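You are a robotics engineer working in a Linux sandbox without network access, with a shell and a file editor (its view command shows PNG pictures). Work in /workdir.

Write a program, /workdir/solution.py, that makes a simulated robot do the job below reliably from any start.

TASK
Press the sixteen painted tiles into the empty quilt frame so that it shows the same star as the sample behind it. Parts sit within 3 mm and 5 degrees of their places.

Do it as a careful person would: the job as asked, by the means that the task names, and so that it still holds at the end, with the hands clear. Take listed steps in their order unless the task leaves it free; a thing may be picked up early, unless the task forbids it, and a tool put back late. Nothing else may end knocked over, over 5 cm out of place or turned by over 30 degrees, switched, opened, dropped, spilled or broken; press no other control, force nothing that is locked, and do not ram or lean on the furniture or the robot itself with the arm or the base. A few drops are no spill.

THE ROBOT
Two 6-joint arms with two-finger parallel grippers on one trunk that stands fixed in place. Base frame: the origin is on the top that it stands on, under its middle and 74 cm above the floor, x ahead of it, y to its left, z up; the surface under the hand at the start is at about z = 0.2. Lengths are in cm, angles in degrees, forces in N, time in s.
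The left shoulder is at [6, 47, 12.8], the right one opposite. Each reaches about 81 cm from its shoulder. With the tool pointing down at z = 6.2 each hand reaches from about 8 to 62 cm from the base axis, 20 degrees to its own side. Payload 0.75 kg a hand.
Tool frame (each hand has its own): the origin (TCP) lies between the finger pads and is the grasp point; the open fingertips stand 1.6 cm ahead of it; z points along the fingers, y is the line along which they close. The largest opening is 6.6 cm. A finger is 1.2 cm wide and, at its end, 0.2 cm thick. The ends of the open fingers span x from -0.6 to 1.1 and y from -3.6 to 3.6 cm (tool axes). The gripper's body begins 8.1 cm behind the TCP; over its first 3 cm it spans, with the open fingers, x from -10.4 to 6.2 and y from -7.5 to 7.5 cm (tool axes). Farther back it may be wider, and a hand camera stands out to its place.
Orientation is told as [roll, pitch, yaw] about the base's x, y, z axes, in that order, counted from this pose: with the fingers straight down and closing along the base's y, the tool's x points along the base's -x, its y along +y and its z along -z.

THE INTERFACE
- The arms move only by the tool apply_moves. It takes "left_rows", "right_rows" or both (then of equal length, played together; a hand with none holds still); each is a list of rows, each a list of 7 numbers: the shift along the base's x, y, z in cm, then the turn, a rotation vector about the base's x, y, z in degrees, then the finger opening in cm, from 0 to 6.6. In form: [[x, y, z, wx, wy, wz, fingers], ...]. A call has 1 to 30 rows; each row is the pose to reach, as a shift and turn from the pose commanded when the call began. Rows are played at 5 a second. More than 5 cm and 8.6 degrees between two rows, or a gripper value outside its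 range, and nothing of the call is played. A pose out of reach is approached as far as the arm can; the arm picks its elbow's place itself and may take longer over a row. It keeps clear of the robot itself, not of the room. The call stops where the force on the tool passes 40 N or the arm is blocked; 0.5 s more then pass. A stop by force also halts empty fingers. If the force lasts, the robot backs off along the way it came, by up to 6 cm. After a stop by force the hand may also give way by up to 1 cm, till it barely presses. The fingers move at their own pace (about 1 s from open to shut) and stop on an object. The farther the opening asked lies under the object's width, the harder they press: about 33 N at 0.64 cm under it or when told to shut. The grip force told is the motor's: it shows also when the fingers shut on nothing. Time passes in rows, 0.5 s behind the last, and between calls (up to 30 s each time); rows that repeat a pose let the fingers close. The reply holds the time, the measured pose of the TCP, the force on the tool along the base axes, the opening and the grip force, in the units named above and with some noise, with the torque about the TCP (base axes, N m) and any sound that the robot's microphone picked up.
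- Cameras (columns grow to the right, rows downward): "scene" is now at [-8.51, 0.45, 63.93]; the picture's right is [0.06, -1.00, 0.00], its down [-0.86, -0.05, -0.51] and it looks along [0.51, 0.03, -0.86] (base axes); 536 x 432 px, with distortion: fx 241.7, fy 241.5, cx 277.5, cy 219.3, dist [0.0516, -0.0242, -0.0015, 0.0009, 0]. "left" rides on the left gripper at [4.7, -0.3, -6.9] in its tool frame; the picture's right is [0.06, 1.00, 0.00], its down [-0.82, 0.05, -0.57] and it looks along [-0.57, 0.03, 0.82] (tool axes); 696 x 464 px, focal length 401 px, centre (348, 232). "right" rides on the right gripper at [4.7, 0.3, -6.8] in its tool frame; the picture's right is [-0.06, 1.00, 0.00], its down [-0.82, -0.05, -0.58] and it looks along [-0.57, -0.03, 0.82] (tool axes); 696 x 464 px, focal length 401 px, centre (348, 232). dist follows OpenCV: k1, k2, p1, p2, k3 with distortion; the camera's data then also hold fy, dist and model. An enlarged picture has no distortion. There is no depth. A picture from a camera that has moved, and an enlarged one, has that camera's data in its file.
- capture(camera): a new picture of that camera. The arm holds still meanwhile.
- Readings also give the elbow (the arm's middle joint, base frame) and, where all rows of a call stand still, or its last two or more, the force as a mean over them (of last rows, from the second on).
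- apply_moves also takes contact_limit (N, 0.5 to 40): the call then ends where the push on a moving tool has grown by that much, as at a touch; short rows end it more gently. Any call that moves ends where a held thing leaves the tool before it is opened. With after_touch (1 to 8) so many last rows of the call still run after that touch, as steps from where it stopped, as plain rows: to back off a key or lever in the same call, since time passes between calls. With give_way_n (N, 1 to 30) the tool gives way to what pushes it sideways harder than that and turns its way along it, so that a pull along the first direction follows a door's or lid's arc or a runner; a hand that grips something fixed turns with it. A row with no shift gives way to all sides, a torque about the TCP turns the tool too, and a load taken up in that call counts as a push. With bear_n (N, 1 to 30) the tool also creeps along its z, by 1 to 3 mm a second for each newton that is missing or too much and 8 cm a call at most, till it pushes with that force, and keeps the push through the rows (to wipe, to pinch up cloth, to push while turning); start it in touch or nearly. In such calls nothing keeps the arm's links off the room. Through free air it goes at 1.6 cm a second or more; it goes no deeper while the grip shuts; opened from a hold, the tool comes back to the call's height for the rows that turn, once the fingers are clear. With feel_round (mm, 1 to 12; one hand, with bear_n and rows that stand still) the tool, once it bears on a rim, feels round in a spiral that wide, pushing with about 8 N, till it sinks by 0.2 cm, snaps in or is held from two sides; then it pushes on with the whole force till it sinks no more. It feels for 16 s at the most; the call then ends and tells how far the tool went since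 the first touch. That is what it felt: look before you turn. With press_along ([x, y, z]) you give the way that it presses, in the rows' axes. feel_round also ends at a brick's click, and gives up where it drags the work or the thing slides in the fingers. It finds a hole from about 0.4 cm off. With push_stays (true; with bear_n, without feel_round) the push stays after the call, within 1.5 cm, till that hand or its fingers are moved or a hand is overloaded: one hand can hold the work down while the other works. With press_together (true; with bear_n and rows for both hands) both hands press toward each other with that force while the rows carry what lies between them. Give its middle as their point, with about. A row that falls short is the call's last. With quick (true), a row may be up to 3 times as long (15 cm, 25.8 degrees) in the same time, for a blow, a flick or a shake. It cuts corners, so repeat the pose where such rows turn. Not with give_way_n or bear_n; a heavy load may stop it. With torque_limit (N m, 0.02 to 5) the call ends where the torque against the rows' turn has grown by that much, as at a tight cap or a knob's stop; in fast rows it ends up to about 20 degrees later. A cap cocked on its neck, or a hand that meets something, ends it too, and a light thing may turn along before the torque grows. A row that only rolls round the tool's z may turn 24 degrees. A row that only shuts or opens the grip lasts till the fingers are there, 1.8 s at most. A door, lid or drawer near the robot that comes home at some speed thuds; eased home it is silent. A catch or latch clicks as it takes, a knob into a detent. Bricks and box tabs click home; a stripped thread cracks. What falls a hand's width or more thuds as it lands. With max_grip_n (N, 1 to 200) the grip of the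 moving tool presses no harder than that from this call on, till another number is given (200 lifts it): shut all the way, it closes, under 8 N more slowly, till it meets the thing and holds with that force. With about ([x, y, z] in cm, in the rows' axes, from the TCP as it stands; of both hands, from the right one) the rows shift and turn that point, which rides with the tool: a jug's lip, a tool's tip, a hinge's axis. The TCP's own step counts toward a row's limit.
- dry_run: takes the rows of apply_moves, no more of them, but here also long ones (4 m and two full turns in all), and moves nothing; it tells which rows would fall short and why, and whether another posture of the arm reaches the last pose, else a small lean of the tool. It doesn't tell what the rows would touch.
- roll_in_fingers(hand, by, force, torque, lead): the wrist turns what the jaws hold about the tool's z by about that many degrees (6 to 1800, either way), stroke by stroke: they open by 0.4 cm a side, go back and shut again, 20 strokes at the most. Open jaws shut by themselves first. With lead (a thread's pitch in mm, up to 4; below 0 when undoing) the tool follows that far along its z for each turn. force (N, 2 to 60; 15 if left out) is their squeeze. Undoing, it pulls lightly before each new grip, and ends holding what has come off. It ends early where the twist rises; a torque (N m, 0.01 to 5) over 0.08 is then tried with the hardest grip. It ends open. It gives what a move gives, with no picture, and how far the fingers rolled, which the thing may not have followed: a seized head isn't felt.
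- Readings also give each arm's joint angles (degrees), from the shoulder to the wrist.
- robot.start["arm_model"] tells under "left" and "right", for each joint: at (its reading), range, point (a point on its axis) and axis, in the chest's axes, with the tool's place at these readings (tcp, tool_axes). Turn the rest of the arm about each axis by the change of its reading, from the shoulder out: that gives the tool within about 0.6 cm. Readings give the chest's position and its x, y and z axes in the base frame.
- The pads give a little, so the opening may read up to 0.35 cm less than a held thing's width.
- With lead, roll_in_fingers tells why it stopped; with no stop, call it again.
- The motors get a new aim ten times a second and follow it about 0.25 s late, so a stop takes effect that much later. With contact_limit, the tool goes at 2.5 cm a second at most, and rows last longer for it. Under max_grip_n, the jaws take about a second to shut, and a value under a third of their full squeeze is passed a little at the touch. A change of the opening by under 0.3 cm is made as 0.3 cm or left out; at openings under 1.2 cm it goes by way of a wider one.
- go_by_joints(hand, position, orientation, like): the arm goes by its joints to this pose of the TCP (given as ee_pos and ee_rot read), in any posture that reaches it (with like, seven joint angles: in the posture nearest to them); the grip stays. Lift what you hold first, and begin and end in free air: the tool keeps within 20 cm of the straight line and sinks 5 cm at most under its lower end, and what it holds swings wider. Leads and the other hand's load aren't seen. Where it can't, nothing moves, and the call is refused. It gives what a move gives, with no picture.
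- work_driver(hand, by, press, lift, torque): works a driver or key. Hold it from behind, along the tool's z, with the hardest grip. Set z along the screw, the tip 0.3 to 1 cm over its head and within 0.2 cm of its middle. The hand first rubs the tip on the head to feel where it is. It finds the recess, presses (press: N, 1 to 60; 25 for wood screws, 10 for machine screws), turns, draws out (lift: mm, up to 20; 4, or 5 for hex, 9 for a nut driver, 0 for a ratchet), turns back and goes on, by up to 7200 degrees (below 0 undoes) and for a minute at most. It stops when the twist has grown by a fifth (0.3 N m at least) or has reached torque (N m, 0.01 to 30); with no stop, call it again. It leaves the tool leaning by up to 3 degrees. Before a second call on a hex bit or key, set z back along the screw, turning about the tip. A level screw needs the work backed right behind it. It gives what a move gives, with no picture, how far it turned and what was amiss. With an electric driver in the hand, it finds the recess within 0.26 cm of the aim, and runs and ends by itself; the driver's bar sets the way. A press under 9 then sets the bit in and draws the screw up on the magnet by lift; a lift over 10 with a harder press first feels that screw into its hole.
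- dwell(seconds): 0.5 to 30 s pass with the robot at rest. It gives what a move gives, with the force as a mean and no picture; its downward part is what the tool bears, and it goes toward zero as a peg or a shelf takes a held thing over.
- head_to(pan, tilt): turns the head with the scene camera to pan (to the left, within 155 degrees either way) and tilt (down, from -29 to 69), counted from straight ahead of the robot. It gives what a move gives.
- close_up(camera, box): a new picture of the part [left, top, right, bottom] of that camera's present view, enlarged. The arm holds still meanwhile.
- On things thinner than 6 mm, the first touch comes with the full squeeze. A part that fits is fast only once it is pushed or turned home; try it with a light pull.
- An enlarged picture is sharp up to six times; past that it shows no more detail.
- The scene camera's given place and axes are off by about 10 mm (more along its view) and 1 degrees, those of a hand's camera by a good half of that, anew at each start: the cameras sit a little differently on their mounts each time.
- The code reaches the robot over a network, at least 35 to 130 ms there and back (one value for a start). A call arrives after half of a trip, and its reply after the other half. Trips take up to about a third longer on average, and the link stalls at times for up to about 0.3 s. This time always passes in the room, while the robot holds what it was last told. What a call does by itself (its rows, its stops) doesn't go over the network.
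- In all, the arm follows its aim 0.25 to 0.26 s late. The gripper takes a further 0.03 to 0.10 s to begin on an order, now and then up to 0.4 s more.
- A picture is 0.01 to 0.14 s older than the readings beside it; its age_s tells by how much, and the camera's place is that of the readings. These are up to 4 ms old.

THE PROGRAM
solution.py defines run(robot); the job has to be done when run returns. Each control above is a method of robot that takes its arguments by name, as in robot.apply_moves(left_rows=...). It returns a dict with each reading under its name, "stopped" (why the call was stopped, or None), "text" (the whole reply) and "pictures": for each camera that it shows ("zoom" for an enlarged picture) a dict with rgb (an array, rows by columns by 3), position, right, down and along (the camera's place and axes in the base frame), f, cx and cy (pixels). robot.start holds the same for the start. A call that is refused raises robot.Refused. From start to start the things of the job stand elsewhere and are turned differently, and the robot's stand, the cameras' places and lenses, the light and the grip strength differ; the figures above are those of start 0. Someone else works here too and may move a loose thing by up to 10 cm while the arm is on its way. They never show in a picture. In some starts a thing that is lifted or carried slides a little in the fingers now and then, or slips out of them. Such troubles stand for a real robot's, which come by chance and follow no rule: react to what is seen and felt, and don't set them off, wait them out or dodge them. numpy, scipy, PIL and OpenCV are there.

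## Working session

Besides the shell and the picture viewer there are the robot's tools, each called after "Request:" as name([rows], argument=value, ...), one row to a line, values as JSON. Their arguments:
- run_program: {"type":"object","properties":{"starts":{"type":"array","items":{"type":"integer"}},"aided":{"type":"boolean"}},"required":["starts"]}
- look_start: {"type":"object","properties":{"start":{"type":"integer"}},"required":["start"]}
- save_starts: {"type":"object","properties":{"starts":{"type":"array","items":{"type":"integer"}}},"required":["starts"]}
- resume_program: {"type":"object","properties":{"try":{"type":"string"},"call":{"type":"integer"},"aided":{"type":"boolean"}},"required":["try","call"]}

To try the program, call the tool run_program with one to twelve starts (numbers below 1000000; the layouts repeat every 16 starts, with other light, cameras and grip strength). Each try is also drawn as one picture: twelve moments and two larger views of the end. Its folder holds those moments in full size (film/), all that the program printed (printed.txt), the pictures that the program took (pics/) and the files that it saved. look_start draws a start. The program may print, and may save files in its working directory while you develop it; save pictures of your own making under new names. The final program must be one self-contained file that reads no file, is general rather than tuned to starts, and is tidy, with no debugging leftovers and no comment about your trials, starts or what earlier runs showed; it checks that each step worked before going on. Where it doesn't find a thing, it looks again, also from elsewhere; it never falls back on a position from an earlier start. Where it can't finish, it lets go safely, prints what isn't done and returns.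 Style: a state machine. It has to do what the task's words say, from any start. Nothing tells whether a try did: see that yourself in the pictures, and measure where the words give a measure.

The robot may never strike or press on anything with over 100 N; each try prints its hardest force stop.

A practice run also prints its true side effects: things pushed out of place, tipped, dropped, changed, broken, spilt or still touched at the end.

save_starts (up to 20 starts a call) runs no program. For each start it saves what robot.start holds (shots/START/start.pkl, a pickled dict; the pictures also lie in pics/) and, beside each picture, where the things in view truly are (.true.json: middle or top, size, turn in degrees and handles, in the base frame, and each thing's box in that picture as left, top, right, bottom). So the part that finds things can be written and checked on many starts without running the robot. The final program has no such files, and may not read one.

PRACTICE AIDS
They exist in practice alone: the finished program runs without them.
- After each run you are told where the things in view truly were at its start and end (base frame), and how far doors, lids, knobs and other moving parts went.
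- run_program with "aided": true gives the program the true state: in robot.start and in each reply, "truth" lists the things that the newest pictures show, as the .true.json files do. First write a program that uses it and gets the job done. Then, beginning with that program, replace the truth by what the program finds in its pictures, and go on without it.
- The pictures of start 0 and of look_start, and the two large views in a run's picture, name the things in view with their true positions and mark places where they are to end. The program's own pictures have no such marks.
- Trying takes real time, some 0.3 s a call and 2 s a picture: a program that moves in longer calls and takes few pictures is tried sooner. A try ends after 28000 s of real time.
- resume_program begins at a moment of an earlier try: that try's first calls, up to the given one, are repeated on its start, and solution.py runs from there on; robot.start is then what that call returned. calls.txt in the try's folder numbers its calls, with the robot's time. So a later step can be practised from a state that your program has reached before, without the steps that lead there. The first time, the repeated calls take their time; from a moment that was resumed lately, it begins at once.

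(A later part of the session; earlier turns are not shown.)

Request:
run_program(starts=[424,425,426,427,428,429,430,431,432,433,434,435])

```text
start 424: the program ran to its end; ended at 937 s after 549 calls; force stops 0; side effects: none; picture: runs/033_start424/film.png
truly, at the start (base frame, cm): green and cream tile middle [14.8, 9.0, 1.0], turned -79.0 degrees; green and cream tile middle [20.3, -37.9, 1.0], turned -68.0 degrees; green and cream tile middle [46.3, 28.1, 1.0], turned 107.0 degrees; green and cream tile middle [32.1, 27.1, 1.0], turned -96.0 degrees; red and cream tile middle [16.9, -30.9, 1.0], turned -4.0 degrees; red and cream tile middle [44.0, -18.3, 1.0], turned 4.0 degrees; red and cream tile middle [16.5, 17.6, 1.0], turned -86.0 degrees; red and cream tile middle [29.0, 18.1, 1.0], turned 156.0 degrees; red and cream tile middle [41.8, 39.5, 1.0], turned 14.0 degrees; red and cream tile middle [51.2, 14.3, 1.0], turned -116.0 degrees; red and cream tile middle [36.9, -38.3, 1.0], turned 84.0 degrees; red and cream tile middle [34.4, -21.0, 1.0], turned -72.0 degrees; blue and yellow tile middle [34.6, -28.9, 1.0], turned 89.0 degrees; blue and yellow tile middle [19.6, 30.8, 1.0], turned -39.0 degrees; blue and yellow tile middle [51.9, -26.3, 1.0], turned -67.0 degrees; blue and yellow tile middle [26.5, -25.4, 1.0], turned 88.0 degrees
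truly, at the end (base frame, cm): green and cream tile middle [26.4, -11.6, 1.9], turned 0.0 degrees; green and cream tile middle [45.6, -11.5, 1.9], turned 90.0 degrees; green and cream tile middle [45.6, 7.5, 1.9], turned -180.0 degrees; green and cream tile middle [26.4, 7.5, 1.9], turned -90.0 degrees; red and cream tile middle [39.2, -11.5, 1.9], turned 180.0 degrees; red and cream tile middle [32.8, -11.5, 1.9], turned -90.0 degrees; red and cream tile middle [39.2, 7.5, 1.9], turned 90.0 degrees; red and cream tile middle [45.6, 1.1, 1.9], turned -90.0 degrees; red and cream tile middle [32.9, 7.5, 1.9], turned 0.0 degrees; red and cream tile middle [26.4, 1.1, 1.9], turned 180.0 degrees; red and cream tile middle [45.6, -5.2, 1.9], turned 0.0 degrees; red and cream tile middle [26.4, -5.2, 1.9], turned 90.0 degrees; blue and yellow tile middle [39.2, -5.2, 1.9], turned 0.0 degrees; blue and yellow tile middle [39.2, 1.1, 1.9], turned 90.0 degrees; blue and yellow tile middle [32.8, -5.2, 1.9], turned -90.0 degrees; blue and yellow tile middle [32.8, 1.2, 1.9], turned 180.0 degrees
All sixteen tiles are home and match the sample.

start 425: the program ran to its end; ended at 956 s after 549 calls; force stops 0; side effects: none; picture: runs/033_start425/film.png
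truly, at the start (base frame, cm): green and cream tile middle [15.2, 7.0, 1.0], turned -117.0 degrees; green and cream tile middle [16.9, -28.9, 1.0], turned -76.0 degrees; green and cream tile middle [49.9, 28.2, 1.0], turned 104.0 degrees; green and cream tile middle [35.4, 25.3, 1.0], turned -91.0 degrees; red and cream tile middle [25.6, -33.2, 1.0], turned -30.0 degrees; red and cream tile middle [40.4, -21.6, 1.0], turned -52.0 degrees; red and cream tile middle [20.0, 25.1, 1.0], turned -110.0 degrees; red and cream tile middle [27.6, 21.9, 1.0], turned 170.0 degrees; red and cream tile middle [32.0, 33.6, 1.0], turned -85.0 degrees; red and cream tile middle [42.2, 15.4, 1.0], turned 44.0 degrees; red and cream tile middle [39.7, -40.1, 1.0], turned 168.0 degrees; red and cream tile middle [31.9, -18.2, 1.0], turned -88.0 degrees; blue and yellow tile middle [33.3, -30.6, 1.0], turned 95.0 degrees; blue and yellow tile middle [13.0, 33.3, 1.0], turned -122.0 degrees; blue and yellow tile middle [49.8, -25.0, 1.0], turned -129.0 degrees; blue and yellow tile middle [14.5, -20.0, 1.0], turned 91.0 degrees
truly, at the end (base frame, cm): green and cream tile middle [26.5, 7.5, 1.9], turned -90.0 degrees; green and cream tile middle [45.6, -11.6, 1.9], turned 90.0 degrees; green and cream tile middle [26.4, -11.6, 1.9], turned 0.0 degrees; green and cream tile middle [45.6, 7.5, 1.9], turned -180.0 degrees; red and cream tile middle [26.4, -5.2, 1.9], turned 90.0 degrees; red and cream tile middle [39.2, -11.6, 1.9], turned 180.0 degrees; red and cream tile middle [32.8, 7.5, 1.9], turned 0.0 degrees; red and cream tile middle [45.6, 1.2, 1.9], turned -90.0 degrees; red and cream tile middle [39.2, 7.5, 1.9], turned 90.0 degrees; red and cream tile middle [26.4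, 1.1, 1.9], turned -180.0 degrees; red and cream tile middle [32.8, -11.5, 1.9], turned -90.0 degrees; red and cream tile middle [45.6, -5.2, 1.9], turned 0.0 degrees; blue and yellow tile middle [32.8, -5.2, 1.9], turned -90.0 degrees; blue and yellow tile middle [39.2, 1.2, 1.9], turned 90.0 degrees; blue and yellow tile middle [39.2, -5.2, 1.9], turned 0.0 degrees; blue and yellow tile middle [32.8, 1.2, 1.9], turned -180.0 degrees
All sixteen tiles are home and match the sample.

start 426: the program ran to its end; ended at 951 s after 540 calls; force stops 0; side effects: none; picture: runs/033_start426/film.png
truly, at the start (base frame, cm): green and cream tile middle [19.0, 1.2, 1.0], turned 154.0 degrees; green and cream tile middle [17.3, -36.5, 1.0], turned -88.0 degrees; green and cream tile middle [49.0, 19.3, 1.0], turned 106.0 degrees; green and cream tile middle [32.6, 15.5, 1.0], turned -91.0 degrees; red and cream tile middle [24.0, -42.9, 1.0], turned -14.0 degrees; red and cream tile middle [46.1, -32.7, 1.0], turned 29.0 degrees; red and cream tile middle [21.1, 16.4, 1.0], turned -67.0 degrees; red and cream tile middle [26.5, 4.5, 1.0], turned -163.0 degrees; red and cream tile middle [32.8, 24.1, 1.0], turned -111.0 degrees; red and cream tile middle [45.5, 11.3, 1.0], turned -98.0 degrees; red and cream tile middle [40.1, -49.9, 1.0], turned 157.0 degrees; red and cream tile middle [34.4, -33.5, 1.0], turned -52.0 degrees; blue and yellow tile middle [33.8, -42.6, 1.0], turned 101.0 degrees; blue and yellow tile middle [11.7, 18.3, 1.0], turned -75.0 degrees; blue and yellow tile middle [47.8, -42.2, 1.0], turned -95.0 degrees; blue and yellow tile middle [14.2, -28.4, 1.0], turned 108.0 degrees
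truly, at the end (base frame, cm): green and cream tile middle [26.4, -21.6, 1.9], turned 0.0 degrees; green and cream tile middle [45.6, -21.5, 1.9], turned 90.0 degrees; green and cream tile middle [26.5, -2.5, 1.9], turned -90.0 degrees; green and cream tile middle [45.6, -2.5, 1.9], turned -180.0 degrees; red and cream tile middle [26.5, -15.2, 1.9], turned 90.0 degrees; red and cream tile middle [32.8, -21.5, 1.9], turned -90.0 degrees; red and cream tile middle [32.8, -2.5, 1.9], turned 0.0 degrees; red and cream tile middle [39.2, -21.5, 1.9], turned 180.0 degrees; red and cream tile middle [39.2, -2.4, 1.9], turned 90.0 degrees; red and cream tile middle [26.4, -8.8, 1.9], turned -180.0 degrees; red and cream tile middle [45.6, -8.8, 1.9], turned -90.0 degrees; red and cream tile middle [45.6, -15.2, 1.9], turned 0.0 degrees; blue and yellow tile middle [39.2, -8.8, 1.9], turned 90.0 degrees; blue and yellow tile middle [32.8, -8.8, 1.9], turned -180.0 degrees; blue and yellow tile middle [32.8, -15.2, 1.9], turned -90.0 degrees; blue and yellow tile middle [39.2, -15.2, 1.9], turned 0.0 degrees
All sixteen tiles are home and match the sample.

start 427: the program ran to its end; ended at 925 s after 535 calls; force stops 0; side effects: none; picture: runs/033_start427/film.png
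truly, at the start (base frame, cm): green and cream tile middle [11.5, 7.0, 1.0], turned -68.0 degrees; green and cream tile middle [22.8, -39.0, 1.0], turned -106.0 degrees; green and cream tile middle [39.5, 26.4, 1.0], turned 91.0 degrees; green and cream tile middle [32.0, 25.8, 1.0], turned 76.0 degrees; red and cream tile middle [16.3, -31.1, 1.0], turned -14.0 degrees; red and cream tile middle [46.4, -23.0, 1.0], turned 143.0 degrees; red and cream tile middle [19.7, 20.7, 1.0], turned -72.0 degrees; red and cream tile middle [30.6, 15.3, 1.0], turned 175.0 degrees; red and cream tile middle [35.2, 37.6, 1.0], turned -105.0 degrees; red and cream tile middle [41.3, 17.3, 1.0], turned -106.0 degrees; red and cream tile middle [42.6, -42.0, 1.0], turned 140.0 degrees; red and cream tile middle [37.1, -21.3, 1.0], turned -97.0 degrees; blue and yellow tile middle [30.5, -30.1, 1.0], turned 76.0 degrees; blue and yellow tile middle [21.2, 39.7, 1.0], turned -118.0 degrees; blue and yellow tile middle [37.9, -28.5, 1.0], turned -63.0 degrees; blue and yellow tile middle [15.9, -21.5, 1.0], turned 55.0 degrees
truly, at the end (base frame, cm): green and cream tile middle [26.4, -11.5, 1.9], turned 0.0 degrees; green and cream tile middle [45.6, -11.6, 1.9], turned 90.0 degrees; green and cream tile middle [45.6, 7.5, 1.9], turned 180.0 degrees; green and cream tile middle [26.5, 7.5, 1.9], turned -90.0 degrees; red and cream tile middle [45.6, -5.2, 1.9], turned 0.0 degrees; red and cream tile middle [26.4, -5.2, 1.9], turned 90.0 degrees; red and cream tile middle [26.5, 1.2, 1.9], turned 180.0 degrees; red and cream tile middle [32.8, 7.5, 1.9], turned 0.0 degrees; red and cream tile middle [39.2, 7.5, 1.9], turned 90.0 degrees; red and cream tile middle [45.6, 1.1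, 1.9], turned -90.0 degrees; red and cream tile middle [39.2, -11.6, 1.9], turned -180.0 degrees; red and cream tile middle [32.8, -11.6, 1.9], turned -90.0 degrees; blue and yellow tile middle [39.2, -5.2, 1.9], turned 0.0 degrees; blue and yellow tile middle [39.2, 1.1, 1.9], turned 90.0 degrees; blue and yellow tile middle [32.8, -5.2, 1.9], turned -90.0 degrees; blue and yellow tile middle [32.8, 1.1, 1.9], turned 180.0 degrees
All sixteen tiles are home and match the sample.

start 428: the program ran to its end; ended at 898 s after 521 calls; force stops 0; side effects: none; picture: runs/033_start428/film.png
truly, at the start (base frame, cm): green and cream tile middle [13.7, 24.8, 1.0], turned -69.0 degrees; green and cream tile middle [14.6, -34.9, 1.0], turned -71.0 degrees; green and cream tile middle [44.4, 25.8, 1.0], turned -58.0 degrees; green and cream tile middle [34.9, 31.6, 1.0], turned -128.0 degrees; red and cream tile middle [12.1, -20.1, 1.0], turned -27.0 degrees; red and cream tile middle [39.2, -16.4, 1.0], turned -18.0 degrees; red and cream tile middle [24.3, 31.8, 1.0], turned -110.0 degrees; red and cream tile middle [23.7, 19.6, 1.0], turned 158.0 degrees; red and cream tile middle [32.2, 42.0, 1.0], turned -86.0 degrees; red and cream tile middle [33.7, 23.8, 1.0], turned -104.0 degrees; red and cream tile middle [20.9, -26.9, 1.0], turned 180.0 degrees; red and cream tile middle [26.7, -13.3, 1.0], turned -86.0 degrees; blue and yellow tile middle [28.0, -20.4, 1.0], turned 89.0 degrees; blue and yellow tile middle [20.0, 42.4, 1.0], turned -61.0 degrees; blue and yellow tile middle [31.5, -28.1, 1.0], turned -151.0 degrees; blue and yellow tile middle [12.4, -11.8, 1.0], turned 111.0 degrees
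truly, at the end (base frame, cm): green and cream tile middle [21.4, -6.6, 1.9], turned 1.0 degrees; green and cream tile middle [40.6, -6.6, 1.9], turned 90.0 degrees; green and cream tile middle [21.5, 12.5, 1.9], turned -90.0 degrees; green and cream tile middle [40.6, 12.5, 1.9], turned 180.0 degrees; red and cream tile middle [21.5, -0.2, 1.9], turned 90.0 degrees; red and cream tile middle [34.2, -6.5, 1.9], turned 180.0 degrees; red and cream tile middle [34.2, 12.5, 1.9], turned 90.0 degrees; red and cream tile middle [40.6, 6.1, 1.9], turned -90.0 degrees; red and cream tile middle [27.8, 12.5, 1.9], turned 0.0 degrees; red and cream tile middle [21.5, 6.1, 1.9], turned -180.0 degrees; red and cream tile middle [40.6, -0.2, 1.9], turned 0.0 degrees; red and cream tile middle [27.8, -6.5, 1.9], turned -90.0 degrees; blue and yellow tile middle [34.2, -0.2, 1.9], turned 0.0 degrees; blue and yellow tile middle [34.2, 6.1, 1.9], turned 90.0 degrees; blue and yellow tile middle [27.8, -0.2, 1.9], turned -90.0 degrees; blue and yellow tile middle [27.8, 6.2, 1.9], turned 180.0 degrees
All sixteen tiles are home and match the sample.

start 429: the program ran to its end; ended at 954 s after 556 calls; force stops 0; side effects: none; picture: runs/033_start429/film.png
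truly, at the start (base frame, cm): green and cream tile middle [16.8, 8.5, 1.0], turned -70.0 degrees; green and cream tile middle [15.9, -35.6, 1.0], turned -28.0 degrees; green and cream tile middle [47.3, 27.8, 1.0], turned 120.0 degrees; green and cream tile middle [38.5, 28.4, 1.0], turned -93.0 degrees; red and cream tile middle [16.3, -17.8, 1.0], turned -26.0 degrees; red and cream tile middle [48.6, -21.0, 1.0], turned -2.0 degrees; red and cream tile middle [25.4, 26.6, 1.0], turned -30.0 degrees; red and cream tile middle [27.5, 18.0, 1.0], turned 151.0 degrees; red and cream tile middle [39.6, 38.8, 1.0], turned -147.0 degrees; red and cream tile middle [43.0, 15.0, 1.0], turned -90.0 degrees; red and cream tile middle [40.3, -43.2, 1.0], turned 102.0 degrees; red and cream tile middle [41.3, -19.7, 1.0], turned -94.0 degrees; blue and yellow tile middle [27.2, -32.6, 1.0], turned 81.0 degrees; blue and yellow tile middle [14.1, 35.2, 1.0], turned -62.0 degrees; blue and yellow tile middle [38.7, -33.0, 1.0], turned -73.0 degrees; blue and yellow tile middle [29.3, -22.9, 1.0], turned 105.0 degrees
truly, at the end (base frame, cm): green and cream tile middle [26.4, -11.6, 1.9], turned 0.0 degrees; green and cream tile middle [45.6, -11.6, 1.9], turned 90.0 degrees; green and cream tile middle [45.6, 7.6, 1.9], turned -180.0 degrees; green and cream tile middle [26.4, 7.5, 1.9], turned -90.0 degrees; red and cream tile middle [39.2, -11.5, 1.9], turned 180.0 degrees; red and cream tile middle [45.6, -5.2, 1.9], turned 0.0 degrees; red and cream tile middle [32.8, 7.5, 1.9], turned 0.0 degrees; red and cream tile middle [45.6, 1.1, 1.9], turned -90.0 degrees; red and cream tile middle [26.4, 1.2, 1.9], turned -180.0 degrees; red and cream tile middle [39.2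, 7.5, 1.9], turned 90.0 degrees; red and cream tile middle [26.5, -5.2, 1.9], turned 90.0 degrees; red and cream tile middle [32.8, -11.5, 1.9], turned -90.0 degrees; blue and yellow tile middle [32.9, 1.2, 1.9], turned 180.0 degrees; blue and yellow tile middle [39.2, 1.1, 1.9], turned 90.0 degrees; blue and yellow tile middle [32.8, -5.2, 1.9], turned -90.0 degrees; blue and yellow tile middle [39.2, -5.2, 1.9], turned 0.0 degrees
All sixteen tiles are home and match the sample.

start 430: the program ran to its end; ended at 938 s after 542 calls; force stops 0; side effects: none; picture: runs/033_start430/film.png
truly, at the start (base frame, cm): green and cream tile middle [11.7, 21.0, 1.0], turned -121.0 degrees; green and cream tile middle [9.0, -32.3, 1.0], turned 174.0 degrees; green and cream tile middle [35.4, 33.2, 1.0], turned 93.0 degrees; green and cream tile middle [21.5, 22.9, 1.0], turned -87.0 degrees; red and cream tile middle [12.6, -22.4, 1.0], turned -16.0 degrees; red and cream tile middle [43.1, -19.1, 1.0], turned 20.0 degrees; red and cream tile middle [12.7, 31.7, 1.0], turned -110.0 degrees; red and cream tile middle [28.1, 24.2, 1.0], turned -180.0 degrees; red and cream tile middle [34.7, 42.1, 1.0], turned -107.0 degrees; red and cream tile middle [38.5, 22.9, 1.0], turned -104.0 degrees; red and cream tile middle [22.4, -34.1, 1.0], turned 137.0 degrees; red and cream tile middle [30.8, -17.3, 1.0], turned -70.0 degrees; blue and yellow tile middle [28.1, -25.9, 1.0], turned 96.0 degrees; blue and yellow tile middle [21.4, 36.1, 1.0], turned -81.0 degrees; blue and yellow tile middle [39.4, -29.2, 1.0], turned -56.0 degrees; blue and yellow tile middle [10.4, -6.4, 1.0], turned 95.0 degrees
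truly, at the end (base frame, cm): green and cream tile middle [21.4, 12.5, 1.9], turned -90.0 degrees; green and cream tile middle [40.6, -6.5, 1.9], turned 90.0 degrees; green and cream tile middle [21.4, -6.6, 1.9], turned 0.0 degrees; green and cream tile middle [40.6, 12.5, 1.9], turned -180.0 degrees; red and cream tile middle [40.6, -0.2, 1.9], turned 0.0 degrees; red and cream tile middle [34.2, -6.5, 1.9], turned 180.0 degrees; red and cream tile middle [27.8, 12.5, 1.9], turned 0.0 degrees; red and cream tile middle [40.6, 6.2, 1.9], turned -90.0 degrees; red and cream tile middle [34.2, 12.5, 1.9], turned 90.0 degrees; red and cream tile middle [21.4, 6.2, 1.9], turned -180.0 degrees; red and cream tile middle [21.5, -0.2, 1.9], turned 90.0 degrees; red and cream tile middle [27.8, -6.5, 1.9], turned -90.0 degrees; blue and yellow tile middle [34.2, -0.2, 1.9], turned 0.0 degrees; blue and yellow tile middle [34.2, 6.2, 1.9], turned 90.0 degrees; blue and yellow tile middle [27.8, -0.2, 1.9], turned -90.0 degrees; blue and yellow tile middle [27.8, 6.2, 1.9], turned -180.0 degrees
All sixteen tiles are home and match the sample.

start 431: the program ran to its end; ended at 951 s after 551 calls; force stops 0; side effects: none; picture: runs/033_start431/film.png
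truly, at the start (base frame, cm): green and cream tile middle [14.5, 16.0, 1.0], turned -98.0 degrees; green and cream tile middle [16.9, -28.8, 1.0], turned -124.0 degrees; green and cream tile middle [41.1, 30.5, 1.0], turned 80.0 degrees; green and cream tile middle [33.8, 28.0, 1.0], turned -85.0 degrees; red and cream tile middle [25.4, -31.4, 1.0], turned 2.0 degrees; red and cream tile middle [45.5, -21.5, 1.0], turned 29.0 degrees; red and cream tile middle [24.3, 25.7, 1.0], turned -111.0 degrees; red and cream tile middle [32.2, 16.9, 1.0], turned 112.0 degrees; red and cream tile middle [37.5, 37.8, 1.0], turned 20.0 degrees; red and cream tile middle [44.3, 17.7, 1.0], turned -127.0 degrees; red and cream tile middle [43.0, -42.2, 1.0], turned -156.0 degrees; red and cream tile middle [33.0, -22.4, 1.0], turned -120.0 degrees; blue and yellow tile middle [31.9, -33.2, 1.0], turned 99.0 degrees; blue and yellow tile middle [16.9, 31.7, 1.0], turned 168.0 degrees; blue and yellow tile middle [53.6, -28.1, 1.0], turned 118.0 degrees; blue and yellow tile middle [14.2, -13.9, 1.0], turned 96.0 degrees
truly, at the end (base frame, cm): green and cream tile middle [45.6, 7.5, 1.9], turned 180.0 degrees; green and cream tile middle [45.6, -11.6, 1.9], turned 90.0 degrees; green and cream tile middle [26.4, 7.5, 1.9], turned -90.0 degrees; green and cream tile middle [26.5, -11.6, 1.9], turned 0.0 degrees; red and cream tile middle [39.2, -11.5, 1.9], turned 180.0 degrees; red and cream tile middle [45.6, -5.2, 1.9], turned 0.0 degrees; red and cream tile middle [45.6, 1.1, 1.9], turned -90.0 degrees; red and cream tile middle [32.8, 7.5, 1.9], turned 0.0 degrees; red and cream tile middle [26.4, 1.2, 1.9], turned -180.0 degrees; red and cream tile middle [39.2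, 7.5, 1.9], turned 90.0 degrees; red and cream tile middle [32.8, -11.5, 1.9], turned -90.0 degrees; red and cream tile middle [26.5, -5.2, 1.9], turned 90.0 degrees; blue and yellow tile middle [39.2, -5.2, 1.9], turned 0.0 degrees; blue and yellow tile middle [32.8, 1.2, 1.9], turned 180.0 degrees; blue and yellow tile middle [39.2, 1.2, 1.9], turned 90.0 degrees; blue and yellow tile middle [32.8, -5.2, 1.9], turned -90.0 degrees
All sixteen tiles are home and match the sample.

start 432: the program ran to its end; ended at 924 s after 544 calls; force stops 0; side effects: none; picture: runs/033_start432/film.png
truly, at the start (base frame, cm): green and cream tile middle [15.5, 12.4, 1.0], turned -68.0 degrees; green and cream tile middle [25.3, -36.3, 1.0], turned -96.0 degrees; green and cream tile middle [41.4, 32.9, 1.0], turned 66.0 degrees; green and cream tile middle [32.0, 31.7, 1.0], turned -90.0 degrees; red and cream tile middle [22.6, -25.7, 1.0], turned -41.0 degrees; red and cream tile middle [41.3, -18.5, 1.0], turned -17.0 degrees; red and cream tile middle [20.1, 27.7, 1.0], turned -114.0 degrees; red and cream tile middle [28.8, 19.3, 1.0], turned -170.0 degrees; red and cream tile middle [35.7, 43.4, 1.0], turned -62.0 degrees; red and cream tile middle [46.3, 23.5, 1.0], turned 143.0 degrees; red and cream tile middle [42.4, -33.7, 1.0], turned 178.0 degrees; red and cream tile middle [32.7, -18.9, 1.0], turned 164.0 degrees; blue and yellow tile middle [33.9, -28.9, 1.0], turned 84.0 degrees; blue and yellow tile middle [28.2, 39.7, 1.0], turned -81.0 degrees; blue and yellow tile middle [49.7, -23.0, 1.0], turned -56.0 degrees; blue and yellow tile middle [20.5, -15.8, 1.0], turned 50.0 degrees
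truly, at the end (base frame, cm): green and cream tile middle [26.5, -6.6, 1.9], turned 0.0 degrees; green and cream tile middle [45.6, -6.5, 1.9], turned 90.0 degrees; green and cream tile middle [45.6, 12.5, 1.9], turned 180.0 degrees; green and cream tile middle [26.5, 12.5, 1.9], turned -90.0 degrees; red and cream tile middle [32.8, -6.5, 1.9], turned -90.0 degrees; red and cream tile middle [26.5, -0.2, 1.9], turned 90.0 degrees; red and cream tile middle [45.6, 6.1, 1.9], turned -90.0 degrees; red and cream tile middle [39.2, 12.5, 1.9], turned 90.0 degrees; red and cream tile middle [32.9, 12.5, 1.9], turned 0.0 degrees; red and cream tile middle [26.5, 6.1, 1.9], turned 180.0 degrees; red and cream tile middle [39.2, -6.5, 1.9], turned 180.0 degrees; red and cream tile middle [45.6, -0.2, 1.9], turned 0.0 degrees; blue and yellow tile middle [39.2, -0.2, 1.9], turned 0.0 degrees; blue and yellow tile middle [39.2, 6.1, 1.9], turned 90.0 degrees; blue and yellow tile middle [32.8, -0.2, 1.9], turned -90.0 degrees; blue and yellow tile middle [32.9, 6.2, 1.9], turned 180.0 degrees
All sixteen tiles are home and match the sample.

start 433: the program ran to its end; ended at 896 s after 539 calls; force stops 0; side effects: none; picture: runs/033_start433/film.png
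truly, at the start (base frame, cm): green and cream tile middle [17.9, 23.8, 1.0], turned -99.0 degrees; green and cream tile middle [9.5, -32.5, 1.0], turned -118.0 degrees; green and cream tile middle [46.4, 27.1, 1.0], turned 97.0 degrees; green and cream tile middle [26.1, 31.0, 1.0], turned 91.0 degrees; red and cream tile middle [20.0, -30.4, 1.0], turned -17.0 degrees; red and cream tile middle [45.8, -14.9, 1.0], turned 32.0 degrees; red and cream tile middle [19.5, 32.0, 1.0], turned -84.0 degrees; red and cream tile middle [26.8, 23.3, 1.0], turned -175.0 degrees; red and cream tile middle [34.2, 31.0, 1.0], turned 80.0 degrees; red and cream tile middle [34.9, 22.7, 1.0], turned -100.0 degrees; red and cream tile middle [33.6, -36.5, 1.0], turned 161.0 degrees; red and cream tile middle [34.9, -17.6, 1.0], turned 44.0 degrees; blue and yellow tile middle [27.6, -29.5, 1.0], turned 92.0 degrees; blue and yellow tile middle [33.3, 44.7, 1.0], turned -126.0 degrees; blue and yellow tile middle [42.1, -26.2, 1.0], turned -105.0 degrees; blue and yellow tile middle [19.1, -15.8, 1.0], turned 72.0 degrees
truly, at the end (base frame, cm): green and cream tile middle [40.6, 12.5, 1.9], turned 180.0 degrees; green and cream tile middle [40.6, -6.5, 1.9], turned 90.0 degrees; green and cream tile middle [21.5, 12.5, 1.9], turned -90.0 degrees; green and cream tile middle [21.5, -6.6, 1.9], turned 0.0 degrees; red and cream tile middle [34.2, -6.5, 1.9], turned -180.0 degrees; red and cream tile middle [27.8, -6.5, 1.9], turned -90.0 degrees; red and cream tile middle [27.8, 12.5, 1.9], turned 0.0 degrees; red and cream tile middle [34.2, 12.5, 1.9], turned 90.0 degrees; red and cream tile middle [40.6, 6.2, 1.9], turned -90.0 degrees; red and cream tile middle [21.5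, 6.2, 1.9], turned -180.0 degrees; red and cream tile middle [40.6, -0.2, 1.9], turned 0.0 degrees; red and cream tile middle [21.4, -0.2, 1.9], turned 90.0 degrees; blue and yellow tile middle [27.8, -0.2, 1.9], turned -90.0 degrees; blue and yellow tile middle [34.2, 6.2, 1.9], turned 90.0 degrees; blue and yellow tile middle [34.2, -0.2, 1.9], turned 0.0 degrees; blue and yellow tile middle [27.8, 6.2, 1.9], turned 180.0 degrees
All sixteen tiles are home and match the sample.

start 434: the program ran to its end; ended at 949 s after 536 calls; force stops 0; side effects: none; picture: runs/033_start434/film.png
truly, at the start (base frame, cm): green and cream tile middle [13.7, 10.6, 1.0], turned -143.0 degrees; green and cream tile middle [16.0, -27.7, 1.0], turned -179.0 degrees; green and cream tile middle [50.8, 23.3, 1.0], turned 104.0 degrees; green and cream tile middle [45.3, 31.0, 1.0], turned 71.0 degrees; red and cream tile middle [22.7, -33.9, 1.0], turned 177.0 degrees; red and cream tile middle [41.1, -22.0, 1.0], turned -1.0 degrees; red and cream tile middle [19.6, 27.6, 1.0], turned -74.0 degrees; red and cream tile middle [25.3, 15.8, 1.0], turned -171.0 degrees; red and cream tile middle [32.4, 28.9, 1.0], turned -97.0 degrees; red and cream tile middle [51.1, 14.0, 1.0], turned -132.0 degrees; red and cream tile middle [33.1, -42.1, 1.0], turned 168.0 degrees; red and cream tile middle [31.3, -22.5, 1.0], turned -90.0 degrees; blue and yellow tile middle [30.4, -33.9, 1.0], turned 66.0 degrees; blue and yellow tile middle [32.8, 37.0, 1.0], turned -80.0 degrees; blue and yellow tile middle [44.9, -31.7, 1.0], turned 109.0 degrees; blue and yellow tile middle [18.8, -17.9, 1.0], turned 48.0 degrees
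truly, at the end (base frame, cm): green and cream tile middle [45.6, -11.6, 1.9], turned 90.0 degrees; green and cream tile middle [26.5, -11.5, 1.9], turned 0.0 degrees; green and cream tile middle [45.6, 7.5, 1.9], turned 180.0 degrees; green and cream tile middle [26.5, 7.5, 1.9], turned -90.0 degrees; red and cream tile middle [32.8, -11.5, 1.9], turned -90.0 degrees; red and cream tile middle [45.6, -5.2, 1.9], turned 0.0 degrees; red and cream tile middle [39.2, 7.5, 1.9], turned 90.0 degrees; red and cream tile middle [32.9, 7.5, 1.9], turned 0.0 degrees; red and cream tile middle [45.6, 1.1, 1.9], turned -90.0 degrees; red and cream tile middle [26.5, 1.1, 1.9], turned 180.0 degrees; red and cream tile middle [26.4, -5.2, 1.9], turned 90.0 degrees; red and cream tile middle [39.2, -11.5, 1.9], turned 180.0 degrees; blue and yellow tile middle [39.2, -5.2, 1.9], turned 0.0 degrees; blue and yellow tile middle [39.2, 1.1, 1.9], turned 90.0 degrees; blue and yellow tile middle [32.9, 1.2, 1.9], turned 180.0 degrees; blue and yellow tile middle [32.8, -5.2, 1.9], turned -90.0 degrees
All sixteen tiles are home and match the sample.

start 435: the program ran to its end; ended at 942 s after 545 calls; force stops 0; side effects: none; picture: runs/033_start435/film.png
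truly, at the start (base frame, cm): green and cream tile middle [20.0, 20.0, 1.0], turned -87.0 degrees; green and cream tile middle [17.5, -38.0, 1.0], turned -127.0 degrees; green and cream tile middle [43.3, 27.1, 1.0], turned -5.0 degrees; green and cream tile middle [33.0, 27.2, 1.0], turned -90.0 degrees; red and cream tile middle [13.5, -29.8, 1.0], turned -9.0 degrees; red and cream tile middle [45.2, -18.6, 1.0], turned 4.0 degrees; red and cream tile middle [22.4, 26.7, 1.0], turned -97.0 degrees; red and cream tile middle [30.4, 17.7, 1.0], turned -156.0 degrees; red and cream tile middle [33.0, 37.3, 1.0], turned -118.0 degrees; red and cream tile middle [40.6, 18.2, 1.0], turned -167.0 degrees; red and cream tile middle [44.1, -40.3, 1.0], turned 141.0 degrees; red and cream tile middle [38.1, -22.5, 1.0], turned -88.0 degrees; blue and yellow tile middle [27.4, -31.5, 1.0], turned 93.0 degrees; blue and yellow tile middle [24.8, 36.4, 1.0], turned -73.0 degrees; blue and yellow tile middle [38.4, -30.4, 1.0], turned -59.0 degrees; blue and yellow tile middle [13.5, -20.3, 1.0], turned -62.0 degrees
truly, at the end (base frame, cm): green and cream tile middle [45.6, 7.5, 1.9], turned 180.0 degrees; green and cream tile middle [45.6, -11.5, 1.9], turned 90.0 degrees; green and cream tile middle [26.4, -11.6, 1.9], turned 0.0 degrees; green and cream tile middle [26.4, 7.5, 1.9], turned -90.0 degrees; red and cream tile middle [39.1, -11.6, 1.9], turned 180.0 degrees; red and cream tile middle [32.8, -11.5, 1.9], turned -90.0 degrees; red and cream tile middle [26.5, 1.1, 1.9], turned 180.0 degrees; red and cream tile middle [45.6, 1.1, 1.9], turned -90.0 degrees; red and cream tile middle [39.2, 7.5, 1.9], turned 90.0 degrees; red and cream tile middle [32.8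, 7.5, 1.9], turned 0.0 degrees; red and cream tile middle [26.4, -5.2, 1.9], turned 90.0 degrees; red and cream tile middle [45.6, -5.2, 1.9], turned 0.0 degrees; blue and yellow tile middle [39.2, -5.2, 1.9], turned 0.0 degrees; blue and yellow tile middle [39.2, 1.1, 1.9], turned 90.0 degrees; blue and yellow tile middle [32.8, -5.2, 1.9], turned -90.0 degrees; blue and yellow tile middle [32.8, 1.2, 1.9], turned 180.0 degrees
All sixteen tiles are home and match the sample.
```

```bash
cd /workdir && cmp solution.py dev/solution_v4_clean.py && echo same; for d in runs/032_* runs/033_*; do echo "$d n=$(grep -c . $d/calls.txt) head_to: $(grep head_to $d/calls.txt | awk '{printf "%s(%ss) ", $1, $2}')"; done; ls runs/033_start424/pics | head -20; ls runs/033_start424/pics | wc -l
```

```text
same
runs/032_start412 n=539 head_to: 3(7.2s) 40(86.8s) 535(941.8s) 
runs/032_start413 n=518 head_to: 3(9.9s) 514(932.3s) 
runs/032_start414 n=572 head_to: 3(9.0s) 196(363.9s) 568(1042.7s) 
runs/032_start415 n=554 head_to: 3(9.4s) 174(325.6s) 550(960.9s) 
runs/032_start416 n=535 head_to: 3(9.9s) 100(173.8s) 531(893.4s) 
runs/032_start417 n=543 head_to: 3(9.5s) 252(445.1s) 539(962.0s) 
runs/032_start418 n=525 head_to: 3(9.3s) 521(964.8s) 
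runs/032_start419 n=529 head_to: 3(9.8s) 525(926.8s) 
runs/032_start420 n=580 head_to: 3(8.9s) 294(530.4s) 345(613.9s) 576(1007.5s) 
runs/032_start421 n=561 head_to: 3(9.0s) 81(159.4s) 557(992.4s) 
runs/032_start422 n=569 head_to: 3(9.1s) 271(466.7s) 470(797.6s) 565(947.3s) 
runs/032_start423 n=527 head_to: 3(10.1s) 523(961.4s) 
runs/033_start424 n=549 head_to: 3(9.5s) 545(936.8s) 
runs/033_start425 n=549 head_to: 3(9.0s) 154(286.6s) 506(894.2s) 545(955.4s) 
runs/033_start426 n=540 head_to: 3(9.7s) 536(951.0s) 
runs/033_start427 n=535 head_to: 3(9.1s) 531(924.4s) 
runs/033_start428 n=521 head_to: 3(8.5s) 517(897.2s) 
runs/033_start429 n=556 head_to: 3(9.0s) 492(852.8s) 511(882.2s) 552(953.9s) 
runs/033_start430 n=542 head_to: 3(6.5s) 538(937.7s) 
runs/033_start431 n=551 head_to: 3(9.4s) 195(364.1s) 547(950.6s) 
runs/033_start432 n=544 head_to: 3(9.7s) 540(923.4s) 
runs/033_start433 n=539 head_to: 3(8.8s) 500(844.0s) 535(895.8s) 
runs/033_start434 n=536 head_to: 3(9.7s) 532(948.1s) 
runs/033_start435 n=545 head_to: 3(9.1s) 104(195.7s) 541(941.5s) 
000_left.json
000_left.png
000_right.json
000_right.png
000_scene.json
000_scene.png
005_scene.json
005_scene.png
006_zoom.json
006_zoom.png
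007_zoom.json
007_zoom.png
008_zoom.json
008_zoom.png
009_zoom.json
009_zoom.png
012_left.json
012_left.png
022_left.json
022_left.png
174
```

```bash
cd /workdir && cat > dev/resurveys.py <<'E'
import glob, os, sys, cv2, numpy as np
rows=[]
for d in sorted(glob.glob('runs/032_*')+glob.glob('runs/033_*')):
    pics=sorted(p for p in glob.glob(d+'/pics/*.png') if not os.path.basename(p).startswith('000'))
    pics.sort(key=lambda p:int(os.path.basename(p).split('_')[0]))
    scenes=[i for i,p in enumerate(pics) if p.endswith('scene.png')]
    for i in scenes[1:-1]:
        hands=[p for p in pics[:i] if 'left' in p or 'right' in p][-2:]
        prev=[j for j in scenes if j<i][-1]
        tiles=[]
        for p in hands+[pics[i]]:
            im=cv2.imread(p)
            if p.endswith('scene.png'): im=im[110:350,90:450]
            im=cv2.resize(im,(360,240) if p.endswith('scene.png') else (300,240))
            cv2.putText(im,d[-3:]+' '+os.path.basename(p)[:-4],(4,16),0,0.5,(0,255,255),1)
            tiles.append(im)
        rows.append(np.hstack(tiles))
print(len(rows))
for k in range(0,len(rows),8):
    r=rows[k:k+8]
    while len(r)<8: r.append(np.zeros_like(rows[0]))
    cv2.imwrite(f'dev/resurvey_{k//8}.png',np.hstack([np.vstack(r[:4]),np.vstack(r[4:])]))
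E
python dev/resurveys.py; ls dev/resurvey_*
```

```text
17
dev/resurvey_0.png
dev/resurvey_1.png
dev/resurvey_2.png
```

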